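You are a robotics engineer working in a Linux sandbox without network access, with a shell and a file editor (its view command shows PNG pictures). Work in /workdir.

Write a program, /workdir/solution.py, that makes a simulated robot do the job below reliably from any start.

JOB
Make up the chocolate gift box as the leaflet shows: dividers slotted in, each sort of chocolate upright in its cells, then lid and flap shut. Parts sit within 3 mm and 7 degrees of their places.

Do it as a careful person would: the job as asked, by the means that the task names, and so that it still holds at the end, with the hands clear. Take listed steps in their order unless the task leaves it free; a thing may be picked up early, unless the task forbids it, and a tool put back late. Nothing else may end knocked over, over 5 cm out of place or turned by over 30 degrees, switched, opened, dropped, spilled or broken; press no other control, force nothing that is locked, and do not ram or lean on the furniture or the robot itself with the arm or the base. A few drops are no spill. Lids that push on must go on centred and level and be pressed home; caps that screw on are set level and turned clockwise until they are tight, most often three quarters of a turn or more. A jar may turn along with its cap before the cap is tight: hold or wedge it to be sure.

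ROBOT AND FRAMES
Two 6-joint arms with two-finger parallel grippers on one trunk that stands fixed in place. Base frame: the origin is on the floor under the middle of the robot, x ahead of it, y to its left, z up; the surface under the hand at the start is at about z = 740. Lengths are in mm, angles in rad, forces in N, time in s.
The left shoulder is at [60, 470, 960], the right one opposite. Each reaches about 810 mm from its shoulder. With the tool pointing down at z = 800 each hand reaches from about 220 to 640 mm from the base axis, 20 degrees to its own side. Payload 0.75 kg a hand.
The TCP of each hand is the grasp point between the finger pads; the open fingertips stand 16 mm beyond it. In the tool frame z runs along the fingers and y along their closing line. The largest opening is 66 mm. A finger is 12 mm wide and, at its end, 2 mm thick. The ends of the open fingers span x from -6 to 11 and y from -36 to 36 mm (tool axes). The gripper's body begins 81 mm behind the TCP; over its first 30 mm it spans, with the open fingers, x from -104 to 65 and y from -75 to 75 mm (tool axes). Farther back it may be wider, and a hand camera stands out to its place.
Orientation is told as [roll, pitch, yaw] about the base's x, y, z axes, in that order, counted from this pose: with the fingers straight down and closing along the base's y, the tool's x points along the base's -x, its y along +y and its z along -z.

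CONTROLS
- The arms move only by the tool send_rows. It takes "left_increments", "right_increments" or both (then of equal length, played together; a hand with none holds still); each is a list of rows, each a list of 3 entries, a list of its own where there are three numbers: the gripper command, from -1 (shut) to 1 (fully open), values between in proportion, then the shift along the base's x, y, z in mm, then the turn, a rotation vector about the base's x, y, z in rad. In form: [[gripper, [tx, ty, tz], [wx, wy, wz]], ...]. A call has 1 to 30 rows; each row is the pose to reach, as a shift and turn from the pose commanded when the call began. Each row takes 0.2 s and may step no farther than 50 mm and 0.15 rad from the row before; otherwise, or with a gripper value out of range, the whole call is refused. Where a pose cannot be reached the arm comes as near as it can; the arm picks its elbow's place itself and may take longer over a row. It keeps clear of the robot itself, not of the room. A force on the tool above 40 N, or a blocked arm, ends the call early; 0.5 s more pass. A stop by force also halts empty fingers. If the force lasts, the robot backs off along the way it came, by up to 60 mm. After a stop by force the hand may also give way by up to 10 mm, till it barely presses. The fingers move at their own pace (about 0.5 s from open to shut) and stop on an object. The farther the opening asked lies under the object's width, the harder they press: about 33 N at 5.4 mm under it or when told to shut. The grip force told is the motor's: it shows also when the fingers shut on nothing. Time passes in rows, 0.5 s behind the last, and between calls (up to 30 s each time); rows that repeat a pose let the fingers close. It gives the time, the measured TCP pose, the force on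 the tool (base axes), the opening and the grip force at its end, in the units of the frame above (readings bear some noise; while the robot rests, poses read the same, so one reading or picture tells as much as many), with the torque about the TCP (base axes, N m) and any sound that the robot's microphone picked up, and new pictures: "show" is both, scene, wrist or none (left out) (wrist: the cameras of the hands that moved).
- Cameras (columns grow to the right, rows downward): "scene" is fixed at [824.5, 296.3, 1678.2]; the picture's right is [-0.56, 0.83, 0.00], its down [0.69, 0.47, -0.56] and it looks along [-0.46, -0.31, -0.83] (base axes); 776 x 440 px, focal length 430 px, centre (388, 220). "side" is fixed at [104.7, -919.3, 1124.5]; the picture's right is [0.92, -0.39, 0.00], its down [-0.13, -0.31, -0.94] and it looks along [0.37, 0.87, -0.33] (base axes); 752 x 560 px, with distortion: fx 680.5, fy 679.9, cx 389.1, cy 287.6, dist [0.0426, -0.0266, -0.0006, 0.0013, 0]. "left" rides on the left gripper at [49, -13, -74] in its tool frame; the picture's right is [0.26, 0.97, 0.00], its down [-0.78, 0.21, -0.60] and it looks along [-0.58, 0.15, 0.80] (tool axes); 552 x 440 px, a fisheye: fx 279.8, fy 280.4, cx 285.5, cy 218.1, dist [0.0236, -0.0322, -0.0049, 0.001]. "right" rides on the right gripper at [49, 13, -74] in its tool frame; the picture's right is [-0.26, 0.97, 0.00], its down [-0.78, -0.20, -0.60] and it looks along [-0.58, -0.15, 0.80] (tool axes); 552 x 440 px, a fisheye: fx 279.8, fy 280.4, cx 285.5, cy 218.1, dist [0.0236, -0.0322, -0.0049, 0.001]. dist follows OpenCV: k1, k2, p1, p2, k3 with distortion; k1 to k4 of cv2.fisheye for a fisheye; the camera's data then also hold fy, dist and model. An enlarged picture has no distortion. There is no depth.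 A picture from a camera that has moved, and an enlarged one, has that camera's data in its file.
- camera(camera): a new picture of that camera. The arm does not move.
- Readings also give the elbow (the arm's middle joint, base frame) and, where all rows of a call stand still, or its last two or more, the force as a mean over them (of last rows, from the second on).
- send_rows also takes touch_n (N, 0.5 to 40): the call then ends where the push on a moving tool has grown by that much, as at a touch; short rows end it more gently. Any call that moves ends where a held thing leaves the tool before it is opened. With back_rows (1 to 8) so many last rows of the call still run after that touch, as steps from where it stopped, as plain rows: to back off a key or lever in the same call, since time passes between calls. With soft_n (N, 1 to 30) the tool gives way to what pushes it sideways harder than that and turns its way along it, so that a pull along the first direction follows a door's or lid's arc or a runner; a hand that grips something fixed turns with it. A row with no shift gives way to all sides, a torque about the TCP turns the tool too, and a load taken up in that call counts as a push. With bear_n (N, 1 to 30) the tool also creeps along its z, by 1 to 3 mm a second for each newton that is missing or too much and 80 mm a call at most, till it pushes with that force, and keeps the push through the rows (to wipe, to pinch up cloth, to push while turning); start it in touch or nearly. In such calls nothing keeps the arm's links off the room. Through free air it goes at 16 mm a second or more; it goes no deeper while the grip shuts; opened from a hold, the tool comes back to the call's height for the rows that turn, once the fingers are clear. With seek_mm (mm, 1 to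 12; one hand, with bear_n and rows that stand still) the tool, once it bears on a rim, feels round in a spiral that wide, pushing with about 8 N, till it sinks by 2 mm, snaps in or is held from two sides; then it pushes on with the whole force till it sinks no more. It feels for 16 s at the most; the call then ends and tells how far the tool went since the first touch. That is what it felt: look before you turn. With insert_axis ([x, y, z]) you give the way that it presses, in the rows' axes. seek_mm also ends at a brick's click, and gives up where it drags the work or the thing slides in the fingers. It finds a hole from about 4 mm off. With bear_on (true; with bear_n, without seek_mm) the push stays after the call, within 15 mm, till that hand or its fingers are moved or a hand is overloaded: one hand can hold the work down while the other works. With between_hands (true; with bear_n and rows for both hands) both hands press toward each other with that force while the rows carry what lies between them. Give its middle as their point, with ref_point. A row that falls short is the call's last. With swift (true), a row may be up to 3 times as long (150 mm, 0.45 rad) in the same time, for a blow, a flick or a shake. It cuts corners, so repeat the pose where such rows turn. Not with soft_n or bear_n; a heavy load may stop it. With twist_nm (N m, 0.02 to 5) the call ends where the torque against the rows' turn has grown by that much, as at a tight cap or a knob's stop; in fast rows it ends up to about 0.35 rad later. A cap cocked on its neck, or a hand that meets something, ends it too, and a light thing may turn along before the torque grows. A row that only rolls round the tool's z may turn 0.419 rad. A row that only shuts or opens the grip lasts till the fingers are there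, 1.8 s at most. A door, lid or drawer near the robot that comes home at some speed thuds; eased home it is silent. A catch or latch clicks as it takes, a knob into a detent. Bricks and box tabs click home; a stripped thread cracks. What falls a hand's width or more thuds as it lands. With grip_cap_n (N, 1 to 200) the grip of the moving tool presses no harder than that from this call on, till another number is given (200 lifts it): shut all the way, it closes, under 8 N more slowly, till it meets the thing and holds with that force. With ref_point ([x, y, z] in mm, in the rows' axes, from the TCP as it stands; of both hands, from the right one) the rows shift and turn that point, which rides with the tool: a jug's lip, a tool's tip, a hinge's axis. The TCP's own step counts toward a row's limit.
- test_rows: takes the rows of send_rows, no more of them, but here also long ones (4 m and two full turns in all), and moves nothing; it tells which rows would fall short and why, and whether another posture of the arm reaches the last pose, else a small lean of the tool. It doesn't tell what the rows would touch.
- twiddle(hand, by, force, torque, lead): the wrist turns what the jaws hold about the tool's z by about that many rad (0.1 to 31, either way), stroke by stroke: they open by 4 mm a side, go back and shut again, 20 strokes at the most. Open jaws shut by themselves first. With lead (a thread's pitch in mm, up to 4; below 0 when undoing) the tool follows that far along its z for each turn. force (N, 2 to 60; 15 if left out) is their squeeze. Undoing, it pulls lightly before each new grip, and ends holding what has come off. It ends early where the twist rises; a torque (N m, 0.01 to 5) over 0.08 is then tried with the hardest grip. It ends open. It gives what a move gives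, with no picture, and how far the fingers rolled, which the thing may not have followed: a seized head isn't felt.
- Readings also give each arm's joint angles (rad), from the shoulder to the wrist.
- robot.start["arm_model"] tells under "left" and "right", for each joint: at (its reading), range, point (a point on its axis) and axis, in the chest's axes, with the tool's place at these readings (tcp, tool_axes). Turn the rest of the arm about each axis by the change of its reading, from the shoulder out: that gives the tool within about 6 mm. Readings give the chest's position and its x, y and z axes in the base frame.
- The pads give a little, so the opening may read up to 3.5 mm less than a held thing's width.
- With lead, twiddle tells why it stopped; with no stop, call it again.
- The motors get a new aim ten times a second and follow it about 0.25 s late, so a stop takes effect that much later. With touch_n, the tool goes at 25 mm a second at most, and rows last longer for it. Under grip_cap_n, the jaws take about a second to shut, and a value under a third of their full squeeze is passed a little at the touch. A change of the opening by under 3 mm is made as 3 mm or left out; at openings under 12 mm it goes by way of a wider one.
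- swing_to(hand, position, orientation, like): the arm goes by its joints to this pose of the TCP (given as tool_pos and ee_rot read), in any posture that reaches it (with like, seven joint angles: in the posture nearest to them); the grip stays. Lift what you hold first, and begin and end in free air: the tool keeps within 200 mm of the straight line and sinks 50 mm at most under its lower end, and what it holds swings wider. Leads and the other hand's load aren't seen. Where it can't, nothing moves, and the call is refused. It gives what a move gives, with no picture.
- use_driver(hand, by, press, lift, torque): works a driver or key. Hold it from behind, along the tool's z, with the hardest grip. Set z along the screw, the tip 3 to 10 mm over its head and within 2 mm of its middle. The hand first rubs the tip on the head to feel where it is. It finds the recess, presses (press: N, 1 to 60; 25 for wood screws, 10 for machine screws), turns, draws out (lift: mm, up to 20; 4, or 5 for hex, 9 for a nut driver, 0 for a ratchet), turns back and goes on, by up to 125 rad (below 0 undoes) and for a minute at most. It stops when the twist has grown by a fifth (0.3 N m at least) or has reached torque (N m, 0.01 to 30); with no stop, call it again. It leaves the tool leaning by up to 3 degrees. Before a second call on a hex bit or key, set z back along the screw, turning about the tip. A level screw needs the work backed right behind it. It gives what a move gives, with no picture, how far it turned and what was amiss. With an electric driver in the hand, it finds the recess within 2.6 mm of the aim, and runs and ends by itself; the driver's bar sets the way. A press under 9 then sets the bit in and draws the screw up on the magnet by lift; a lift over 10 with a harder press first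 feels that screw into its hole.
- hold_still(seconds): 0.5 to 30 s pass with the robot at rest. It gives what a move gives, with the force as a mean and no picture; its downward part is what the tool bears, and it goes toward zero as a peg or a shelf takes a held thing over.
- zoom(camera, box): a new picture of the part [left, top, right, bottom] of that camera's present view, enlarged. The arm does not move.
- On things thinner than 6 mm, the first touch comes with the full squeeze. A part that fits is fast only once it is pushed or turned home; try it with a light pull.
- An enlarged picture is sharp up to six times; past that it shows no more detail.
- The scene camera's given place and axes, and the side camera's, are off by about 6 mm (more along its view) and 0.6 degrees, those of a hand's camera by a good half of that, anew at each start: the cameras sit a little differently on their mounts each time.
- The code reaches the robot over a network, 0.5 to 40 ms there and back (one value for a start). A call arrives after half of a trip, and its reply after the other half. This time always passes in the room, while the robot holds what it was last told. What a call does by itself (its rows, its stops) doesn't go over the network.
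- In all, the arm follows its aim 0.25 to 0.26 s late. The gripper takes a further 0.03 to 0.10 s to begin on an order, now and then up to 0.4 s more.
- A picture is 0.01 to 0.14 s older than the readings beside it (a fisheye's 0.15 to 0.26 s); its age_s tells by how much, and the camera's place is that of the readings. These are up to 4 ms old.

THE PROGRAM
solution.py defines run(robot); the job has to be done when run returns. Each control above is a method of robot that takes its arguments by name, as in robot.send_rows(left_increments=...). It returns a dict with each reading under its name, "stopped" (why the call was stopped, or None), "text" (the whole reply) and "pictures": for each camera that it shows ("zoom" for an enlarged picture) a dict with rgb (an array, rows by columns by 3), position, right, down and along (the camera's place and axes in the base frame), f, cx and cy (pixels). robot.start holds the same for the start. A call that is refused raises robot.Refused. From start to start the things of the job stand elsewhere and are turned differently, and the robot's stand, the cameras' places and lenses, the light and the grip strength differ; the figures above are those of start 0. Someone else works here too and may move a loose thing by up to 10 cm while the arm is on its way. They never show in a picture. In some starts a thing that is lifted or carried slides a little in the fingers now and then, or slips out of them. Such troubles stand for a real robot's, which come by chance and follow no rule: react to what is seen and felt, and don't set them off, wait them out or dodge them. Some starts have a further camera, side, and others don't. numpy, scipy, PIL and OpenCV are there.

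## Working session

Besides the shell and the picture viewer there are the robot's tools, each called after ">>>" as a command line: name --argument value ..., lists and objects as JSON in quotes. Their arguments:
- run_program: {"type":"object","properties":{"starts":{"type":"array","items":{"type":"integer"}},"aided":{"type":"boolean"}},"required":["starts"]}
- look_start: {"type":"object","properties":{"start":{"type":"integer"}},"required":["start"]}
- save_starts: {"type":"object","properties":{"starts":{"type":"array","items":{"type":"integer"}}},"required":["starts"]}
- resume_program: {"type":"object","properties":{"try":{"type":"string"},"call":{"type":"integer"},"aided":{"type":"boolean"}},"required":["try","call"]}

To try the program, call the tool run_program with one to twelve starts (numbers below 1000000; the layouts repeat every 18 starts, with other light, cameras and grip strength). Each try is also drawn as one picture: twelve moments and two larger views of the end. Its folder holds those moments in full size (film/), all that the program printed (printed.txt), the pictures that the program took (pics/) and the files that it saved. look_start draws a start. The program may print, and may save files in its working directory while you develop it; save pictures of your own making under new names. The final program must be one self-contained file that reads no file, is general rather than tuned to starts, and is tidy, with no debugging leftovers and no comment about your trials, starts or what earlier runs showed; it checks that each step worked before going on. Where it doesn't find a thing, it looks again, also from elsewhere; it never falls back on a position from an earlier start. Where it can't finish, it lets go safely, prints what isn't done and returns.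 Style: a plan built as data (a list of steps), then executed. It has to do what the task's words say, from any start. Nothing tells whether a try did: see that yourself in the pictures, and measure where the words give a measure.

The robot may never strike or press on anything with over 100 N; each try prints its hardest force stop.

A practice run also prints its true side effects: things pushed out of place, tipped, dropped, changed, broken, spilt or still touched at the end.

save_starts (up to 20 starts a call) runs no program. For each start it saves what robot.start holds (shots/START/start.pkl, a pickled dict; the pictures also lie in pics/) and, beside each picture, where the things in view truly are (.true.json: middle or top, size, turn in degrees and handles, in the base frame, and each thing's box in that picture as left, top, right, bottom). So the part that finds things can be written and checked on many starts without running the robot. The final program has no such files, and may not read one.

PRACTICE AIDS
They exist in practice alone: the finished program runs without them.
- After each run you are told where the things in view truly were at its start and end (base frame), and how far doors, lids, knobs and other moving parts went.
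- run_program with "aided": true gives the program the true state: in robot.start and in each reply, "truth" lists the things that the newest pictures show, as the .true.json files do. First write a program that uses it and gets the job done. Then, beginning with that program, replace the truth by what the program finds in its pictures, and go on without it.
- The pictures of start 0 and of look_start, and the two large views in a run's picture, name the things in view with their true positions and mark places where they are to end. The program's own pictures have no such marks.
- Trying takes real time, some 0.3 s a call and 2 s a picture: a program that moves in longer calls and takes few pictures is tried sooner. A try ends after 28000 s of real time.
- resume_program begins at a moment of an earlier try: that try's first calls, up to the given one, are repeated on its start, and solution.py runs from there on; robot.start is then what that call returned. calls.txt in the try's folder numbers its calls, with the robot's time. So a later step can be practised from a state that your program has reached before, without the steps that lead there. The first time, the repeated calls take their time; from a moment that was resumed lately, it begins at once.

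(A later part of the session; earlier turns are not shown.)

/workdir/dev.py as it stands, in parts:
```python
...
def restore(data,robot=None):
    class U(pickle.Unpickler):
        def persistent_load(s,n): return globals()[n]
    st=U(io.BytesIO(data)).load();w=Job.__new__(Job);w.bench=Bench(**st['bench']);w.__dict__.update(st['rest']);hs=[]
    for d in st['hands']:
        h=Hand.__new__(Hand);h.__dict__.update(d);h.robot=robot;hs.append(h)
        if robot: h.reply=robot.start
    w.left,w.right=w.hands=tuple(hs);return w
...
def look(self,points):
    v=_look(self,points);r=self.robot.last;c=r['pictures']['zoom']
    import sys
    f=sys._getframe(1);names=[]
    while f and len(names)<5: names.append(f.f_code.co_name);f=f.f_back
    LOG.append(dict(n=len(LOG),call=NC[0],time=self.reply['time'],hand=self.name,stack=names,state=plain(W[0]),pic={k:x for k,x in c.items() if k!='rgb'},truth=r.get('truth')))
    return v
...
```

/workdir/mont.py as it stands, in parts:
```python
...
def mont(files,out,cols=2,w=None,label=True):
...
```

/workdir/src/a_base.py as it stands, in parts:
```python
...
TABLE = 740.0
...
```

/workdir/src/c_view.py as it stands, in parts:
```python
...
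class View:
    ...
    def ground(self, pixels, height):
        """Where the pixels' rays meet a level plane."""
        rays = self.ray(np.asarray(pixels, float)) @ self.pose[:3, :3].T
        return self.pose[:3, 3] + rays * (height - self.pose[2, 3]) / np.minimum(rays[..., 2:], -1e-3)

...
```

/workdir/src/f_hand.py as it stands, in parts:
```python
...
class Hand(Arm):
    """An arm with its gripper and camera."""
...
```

>>> run_program --starts '[3,12]' --aided true

```text
start 3: the program ran to its end; ended at 141 s after 70 calls; force stops 0; side effects: none; picture: runs/019_start3/film.png
truly, at the start (base frame, mm): chocolate gift box middle [481.0, 5.0, 757.0], turned 111.0 degrees; long divider middle [594.0, 266.0, 766.0], turned -92.0 degrees; long divider middle [552.0, 268.0, 766.0], turned -92.0 degrees; short divider middle [510.0, 269.0, 766.0], turned -92.0 degrees; short divider middle [468.0, 271.0, 766.0], turned -92.0 degrees; short divider middle [426.0, 272.0, 766.0], turned -92.0 degrees; foiled chocolate middle [397.0, -148.0, 768.0], turned -178.0 degrees; star chocolate middle [499.0, -271.0, 767.0], turned 63.0 degrees; nut chocolate middle [360.0, -411.0, 752.0], turned 116.0 degrees; star chocolate middle [446.0, -157.0, 767.0], turned -104.0 degrees; nut chocolate middle [440.0, -241.0, 767.0], turned -76.0 degrees; foiled chocolate middle [558.0, -252.0, 768.0], turned -48.0 degrees; foiled chocolate middle [367.0, -311.0, 753.0], turned 113.0 degrees; nut chocolate middle [479.0, -350.0, 767.0], turned 162.0 degrees; star chocolate middle [650.0, -240.0, 753.0], turned 105.0 degrees; nut chocolate middle [618.0, -432.0, 753.0], turned -163.0 degrees
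truly, at the end (base frame, mm): chocolate gift box middle [481.0, 5.0, 757.0], turned 111.0 degrees; long divider middle [594.0, 266.0, 766.0], turned -92.0 degrees; long divider middle [552.0, 268.0, 766.0], turned -92.0 degrees; short divider middle [510.0, 269.0, 766.0], turned -92.0 degrees; short divider middle [468.0, 271.0, 766.0], turned -92.0 degrees; short divider middle [426.0, 272.0, 766.0], turned -92.0 degrees; foiled chocolate middle [397.0, -148.0, 768.0], turned -178.0 degrees; star chocolate middle [499.0, -271.0, 767.0], turned 63.0 degrees; nut chocolate middle [360.0, -411.0, 752.0], turned 116.0 degrees; star chocolate middle [446.0, -157.0, 767.0], turned -104.0 degrees; nut chocolate middle [440.0, -241.0, 767.0], turned -76.0 degrees; foiled chocolate middle [558.0, -252.0, 768.0], turned -48.0 degrees; foiled chocolate middle [367.0, -311.0, 753.0], turned 113.0 degrees; nut chocolate middle [479.0, -350.0, 767.0], turned 162.0 degrees; star chocolate middle [650.0, -240.0, 753.0], turned 105.0 degrees; nut chocolate middle [618.0, -432.0, 753.0], turned -163.0 degrees
[array([ 41.5, -13.3, -73.3]), array([ 52.4,  17.5, -77.7])]
[468.   -4.6] 108.87950545447939
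8 [2.8 2.2 2.3 3.9 2.6 4.9] [485.6   4.8] [ -6.6   6.6 -12.4  19.6 -13.1 -17.8] [ 12.5  -1.2  -1.1 -28.9 -27.2   0.8] 111.56894110884859

start 12: the program ran to its end; ended at 135 s after 69 calls; force stops 0; side effects: none; picture: runs/019_start12/film.png
truly, at the start (base frame, mm): chocolate gift box middle [407.0, 43.0, 757.0], turned 33.0 degrees; long divider middle [542.0, 330.0, 766.0], turned -99.0 degrees; long divider middle [501.0, 337.0, 766.0], turned -99.0 degrees; short divider middle [460.0, 343.0, 766.0], turned -99.0 degrees; short divider middle [418.0, 350.0, 766.0], turned -99.0 degrees; short divider middle [377.0, 357.0, 766.0], turned -99.0 degrees; foiled chocolate middle [301.0, -182.0, 754.0], turned 90.0 degrees; star chocolate middle [506.0, -319.0, 767.0], turned 27.0 degrees; nut chocolate middle [377.0, -308.0, 767.0], turned -60.0 degrees; star chocolate middle [476.0, -452.0, 753.0], turned 11.0 degrees; nut chocolate middle [404.0, -104.0, 753.0], turned 179.0 degrees; foiled chocolate middle [452.0, -295.0, 768.0], turned -123.0 degrees; foiled chocolate middle [559.0, -332.0, 768.0], turned -92.0 degrees; nut chocolate middle [321.0, -374.0, 752.0], turned -16.0 degrees; star chocolate middle [293.0, -325.0, 753.0], turned -95.0 degrees; nut chocolate middle [596.0, -200.0, 753.0], turned 95.0 degrees
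truly, at the end (base frame, mm): chocolate gift box middle [407.0, 43.0, 757.0], turned 33.0 degrees; long divider middle [542.0, 330.0, 766.0], turned -99.0 degrees; long divider middle [501.0, 337.0, 766.0], turned -99.0 degrees; short divider middle [460.0, 343.0, 766.0], turned -99.0 degrees; short divider middle [418.0, 350.0, 766.0], turned -99.0 degrees; short divider middle [377.0, 357.0, 766.0], turned -99.0 degrees; foiled chocolate middle [301.0, -182.0, 754.0], turned 90.0 degrees; star chocolate middle [506.0, -319.0, 767.0], turned 27.0 degrees; nut chocolate middle [377.0, -308.0, 767.0], turned -60.0 degrees; star chocolate middle [476.0, -452.0, 753.0], turned 11.0 degrees; nut chocolate middle [404.0, -104.0, 753.0], turned 179.0 degrees; foiled chocolate middle [452.0, -295.0, 768.0], turned -123.0 degrees; foiled chocolate middle [559.0, -332.0, 768.0], turned -92.0 degrees; nut chocolate middle [321.0, -374.0, 752.0], turned -16.0 degrees; star chocolate middle [293.0, -325.0, 753.0], turned -95.0 degrees; nut chocolate middle [596.0, -200.0, 753.0], turned 95.0 degrees
[array([ 47.5, -13.2, -74.5]), array([ 47.8,  14.1, -78.2])]
[401.   32.5] 34.27175518069757
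8 [1.6 3.8 0.8 1.9 2.7 3.4] [410.7  42.8] [-19.9   7.6  -7.3  51.7  -7.8  17.7] [  7.5   4.4  -6.  -28.7 -12.4  16. ] 32.94560172640777
```

View /workdir/runs/019_start3/film.png

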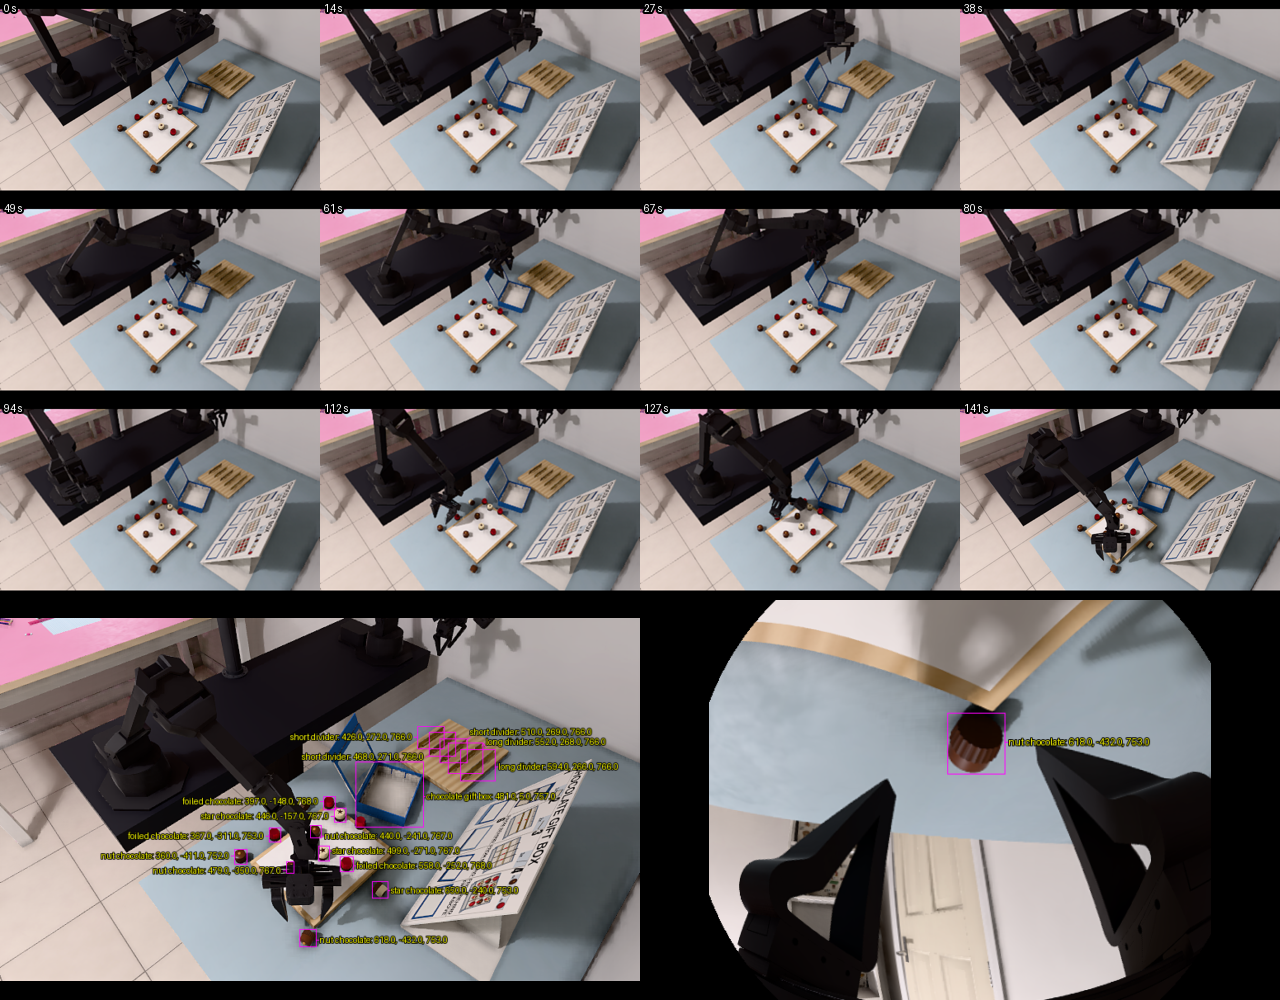

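```bash
cd /workdir; cat runs/019_start3/dbg.txt runs/019_start12/dbg.txt; ls runs/019_start3 runs/019_start3/pics | head -60; cat mont.py
```

```text
== fingers call 6 pic 2 t None real 6 cpu 0
== find call 9 pic 3 t None real 11 cpu 1
1 [0.  0.  0.1 0.  0.4 0. ] [484.1  -3.4] [ -0.    3.2  -8.3  -8.9 -24.5  -3.2] [0. 0. 0. 0. 0. 0.]
2 [1.6 0.3 0.7 0.3 1.2 1.9] [481.1   2.2] [ -0.   -3.3  -2.4  -6.2 -17.8  -7.7] [0. 0. 0. 0. 0. 0.]
3 [1.2 0.8 2.3 3.7 2.5 4. ] [485.7   8. ] [ -0.   -3.    3.   12.6 -19.4  -4. ] [0. 0. 0. 0. 0. 0.]
4 [1.2 0.7 2.1 3.3 2.9 4.8] [487.4   8.3] [  0.    2.8  -6.1  17.7 -14.9  -4.8] [0. 0. 0. 0. 0. 0.]
5 [1.1 0.7 2.2 3.4 2.8 4.8] [488.6   9. ] [  2.    3.6  -7.4  18.  -14.6  -7. ] [  6.6   5.1 -10.3 -25.3 -24.    2.9]
6 [2.5 1.6 2.3 3.8 2.7 4.9] [488.4   7.9] [  0.1   5.7 -10.8  19.2 -13.5 -15.1] [  8.   10.8 -20.5 -23.1 -24.  -13.4]
7 [2.7 2.3 2.3 3.8 2.7 4.9] [486.4   5.8] [ -4.5   6.  -11.4  19.3 -13.4 -15.8] [ 10.8  -0.7   0.8 -24.9 -30.2  -1.9]
8 [2.8 2.2 2.3 3.9 2.6 4.9] [485.6   4.8] [ -6.6   6.6 -12.4  19.6 -13.1 -17.8] [ 12.5  -1.2  -1.1 -28.9 -27.2   0.8]
== cal call 31 pic 11 t None real 47 cpu 2
== survey call 49 pic 19 t None real 72 cpu 2
== fingers call 6 pic 2 t None real 6 cpu 0
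== find call 9 pic 3 t None real 12 cpu 1
1 [0.  0.  0.1 0.1 0.6 0. ] [418.5  48.6] [  0.    5.   -1.1  45.7 -10.2   8.5] [0. 0. 0. 0. 0. 0.]
2 [0.9 1.3 0.6 0.7 0.6 1.7] [413.7  52.5] [  0.   -5.2  12.2  45.4 -10.2   9.7] [0. 0. 0. 0. 0. 0.]
3 [1.2 1.3 0.6 0.8 2.  3.1] [417.4  52. ] [ 0.   2.2  1.  52.3 -8.6 28.3] [0. 0. 0. 0. 0. 0.]
4 [1.6 1.2 0.6 1.2 1.9 3.3] [418.1  50.7] [ -0.    3.7  -1.   50.1 -10.3  33.6] [0. 0. 0. 0. 0. 0.]
5 [1.6 1.3 0.6 1.2 2.1 3.3] [414.5  47.2] [-9.1  4.7 -2.6 50.5 -9.7 29.3] [ -0.7   6.7  -9.6 -28.8 -14.7   6.2]
6 [1.5 3.3 0.6 1.2 2.8 3.4] [412.7  44.4] [-15.2   7.7  -7.4  52.   -7.6  15.8] [  2.9  10.  -16.7 -25.4  -9.8  -6.2]
7 [1.9 3.6 0.8 1.2 2.7 3.4] [410.8  42.9] [-19.6   7.6  -7.3  51.8  -7.8  17.7] [  8.2   2.8  -3.8 -29.9 -12.5  11.8]
8 [1.6 3.8 0.8 1.9 2.7 3.4] [410.7  42.8] [-19.9   7.6  -7.3  51.7  -7.8  17.7] [  7.5   4.4  -6.  -28.7 -12.4  16. ]
== cal call 29 pic 11 t None real 45 cpu 2
== survey call 47 pic 19 t None real 70 cpu 2
runs/019_start3:
calls.txt
dbg.txt
film
film.png
log.pkl
pics
printed.txt
solution.py

runs/019_start3/pics:
000_left.json
000_left.png
000_right.json
000_right.png
000_scene.json
000_scene.png
000_side.json
000_side.png
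005_zoom.json
005_zoom.png
007_zoom.json
007_zoom.png
011_zoom.json
011_zoom.png
013_zoom.json
013_zoom.png
017_zoom.json
017_zoom.png
021_zoom.json
021_zoom.png
024_zoom.json
024_zoom.png
029_zoom.json
029_zoom.png
033_zoom.json
033_zoom.png
037_zoom.json
037_zoom.png
041_zoom.json
041_zoom.png
045_zoom.json
045_zoom.png
047_zoom.json
047_zoom.png
050_zoom.json
050_zoom.png
052_zoom.json
052_zoom.png
056_zoom.json
056_zoom.png
059_zoom.json
059_zoom.png
061_zoom.json
061_zoom.png
064_zoom.json
064_zoom.png
068_zoom.json
068_zoom.png
070_zoom.json
import sys,cv2,numpy as np
def mont(files,out,cols=2,w=None,label=True):
    ims=[cv2.imread(f) if isinstance(f,str) else f for f in files]
    if w: ims=[cv2.resize(i,(w,int(i.shape[0]*w/i.shape[1])),interpolation=cv2.INTER_AREA if i.shape[1]>w else cv2.INTER_CUBIC) for i in ims]
    W=max(i.shape[1] for i in ims)
    rows=[]
    for k in range(0,len(ims),cols):
        H=max(i.shape[0] for i in ims[k:k+cols])
        row=np.zeros((H,W*cols,3),np.uint8)
        for j,i in enumerate(ims[k:k+cols]):
            i=i.copy()
            if label and isinstance(files[k+j],str): cv2.putText(i,files[k+j].split('/')[-1][:-4],(4,16),0,.5,(0,255,255),1)
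            row[:i.shape[0],j*W:j*W+i.shape[1]]=i
        rows.append(row)
    cv2.imwrite(out,np.vstack(rows))
if __name__=='__main__':
    mont(sys.argv[4:],sys.argv[1],int(sys.argv[2]),int(sys.argv[3]) or None)
```

```bash
cd /workdir; f=(runs/019_start3/pics/*_zoom.png); python3 mont.py v/a.png 4 400 ${f[@]:11:8}; python3 mont.py v/b.png 5 300 ${f[@]:19:10}; f=(runs/019_start12/pics/*_zoom.png);  python3 mont.py v/c.png 5 300 ${f[@]:19:10}
```

```text
(no output)
```

View /workdir/v/a.png

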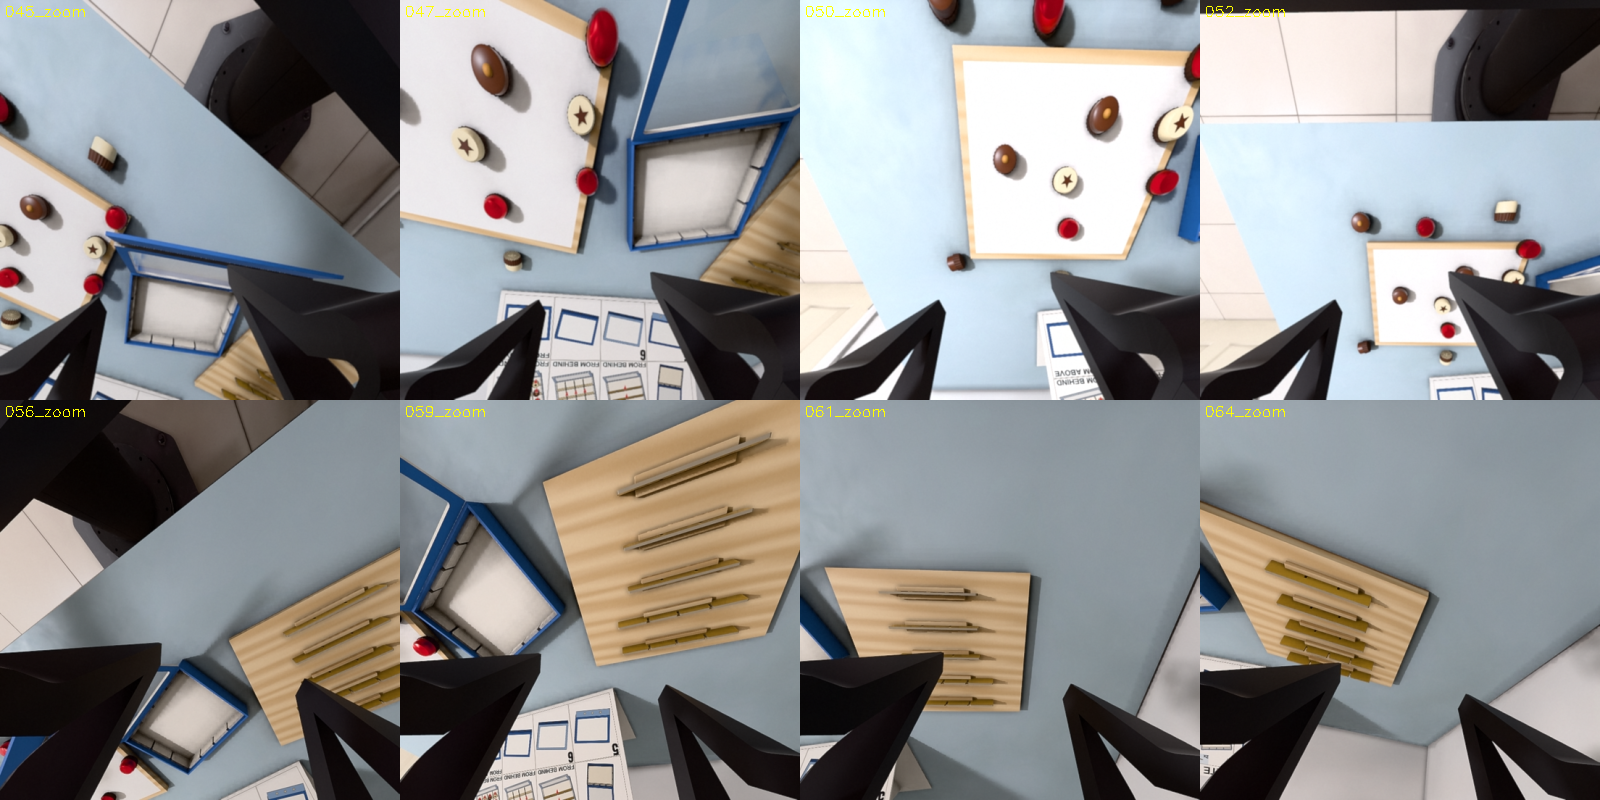

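View /workdir/v/b.png

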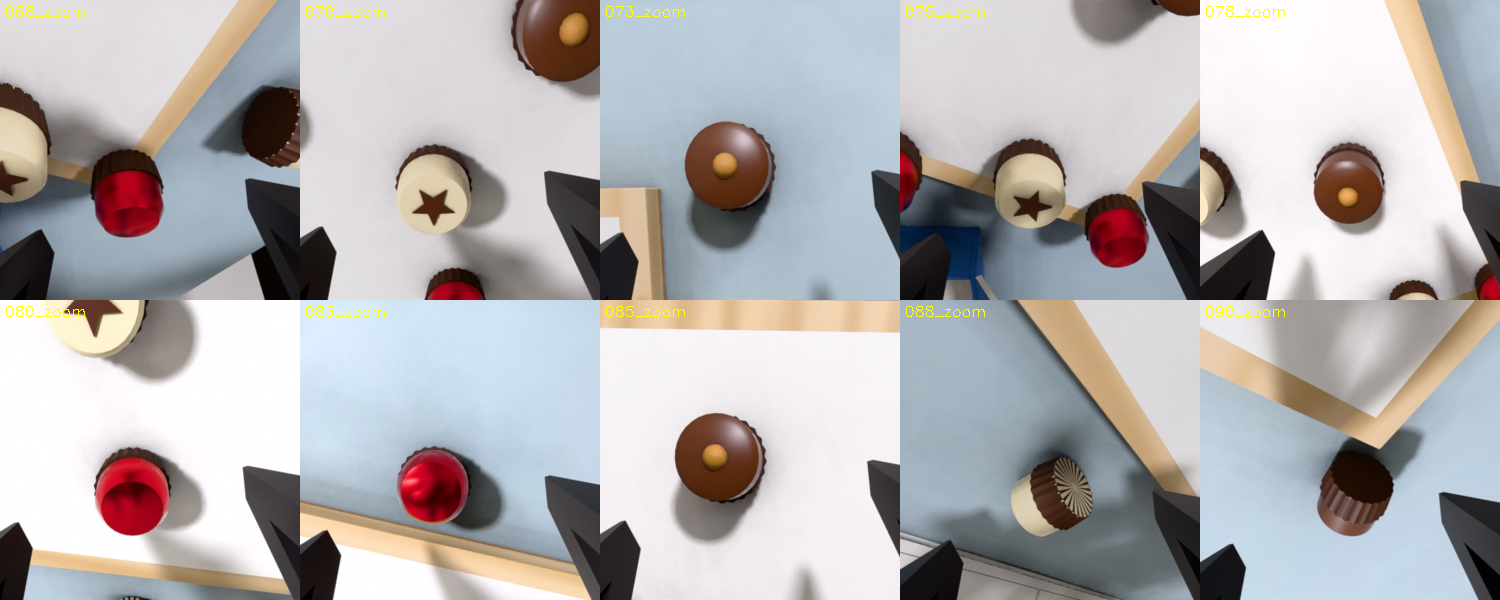

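View /workdir/v/c.png

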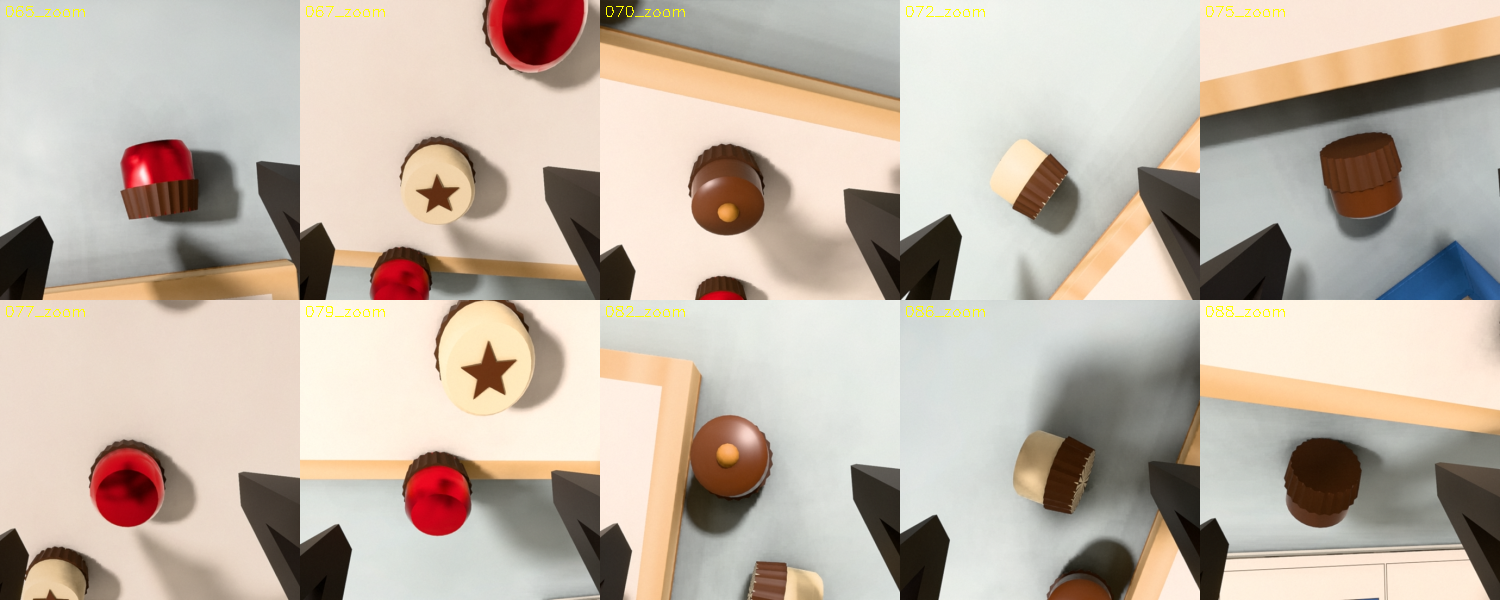

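```bash
cd /workdir; cat > off.py <<'E'
# offline helpers: load library + logs
import glob,pickle,os,sys
os.system('cat src/[a-y]_*.py dev.py > m/lib.py')
exec(compile(open('m/lib.py').read(),'m/lib.py','exec'),globals())
if 'Job' not in globals(): Job=Worker
from mont import mont
def load(run):
    d=pickle.load(open(f'runs/{run}/log.pkl','rb'));fs=sorted(glob.glob(f'runs/{run}/pics/*_zoom.png'),key=lambda f:int(os.path.basename(f).split('_')[0]))
    fs=fs[len(fs)-len(d['LOG']):]
    for e,f in zip(d['LOG'],fs): e['file']=f
    return d
class FakeRobot:
    def __init__(s,e): s.e=e;s.start={}
    def zoom(s,**k): return dict(pictures=dict(zoom=dict(s.e['pic'],rgb=cv2.imread(s.e['file'])[...,::-1])))
def at(e):
    w=restore(e['state'],FakeRobot(e));h=getattr(w,e['hand']);return w,h
Hand.look=_look
def view_of(e,**attrs):
    w,h=at(e);h.__dict__.update(attrs);return w,h,w.look(h,np.array([[400,0,740.],[420,20,740]]))
def bgr(v): return np.ascontiguousarray(v.rgb[...,::-1].clip(0,255).astype(np.uint8))
def dots(im,px,col,r=1):
    for p in px: cv2.circle(im,tuple(int(x) for x in np.clip(p*8,-1e5,1e5)),int(r*8),col,-1,cv2.LINE_AA,3)
E
cat > t11.py <<'E'
exec(open('off.py').read())
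ims=[]
for run,ks in (('019_start3',(19,21,27,28,12)),('019_start12',(19,22,26,27,23))):
    d=load(run)
    e=d['LOG'][14];w,h,v=view_of(e)
    L=np.log(v.rgb+4);uv=L[...,[0,2]]-L[...,[1]]
    g=v.ground(np.stack(np.meshgrid(np.arange(552.),np.arange(552.)),-1),TABLE)
    m=(g[...,0]>210)&(g[...,0]<530)&(abs(g[...,1])<450)&(v.hidden==0)&(v.tone<.33)
    t=v.tone[m];w0=np.median(uv[m][t>np.percentile(t,70)],0);print(run,w0*100)
    rows=[[],[]]
    for k in ks:
        w,h,v=view_of(d['LOG'][k]);L=np.log(v.rgb+4);uv=L[...,[0,2]]-L[...,[1]]-w0
        rows[0].append(cv2.applyColorMap(((uv[...,0]+.1)*255).clip(0,255).astype(np.uint8),cv2.COLORMAP_TURBO))
        rows[1].append(cv2.applyColorMap(((-uv[...,1]+.1)*255).clip(0,255).astype(np.uint8),cv2.COLORMAP_TURBO))
    ims+=rows[0]+rows[1]
mont(ims,'v/a.png',5,300)
E
python3 t11.py
```

```text
019_start3 [-9.4  7.5]
019_start12 [-2.5 -1.1]
```

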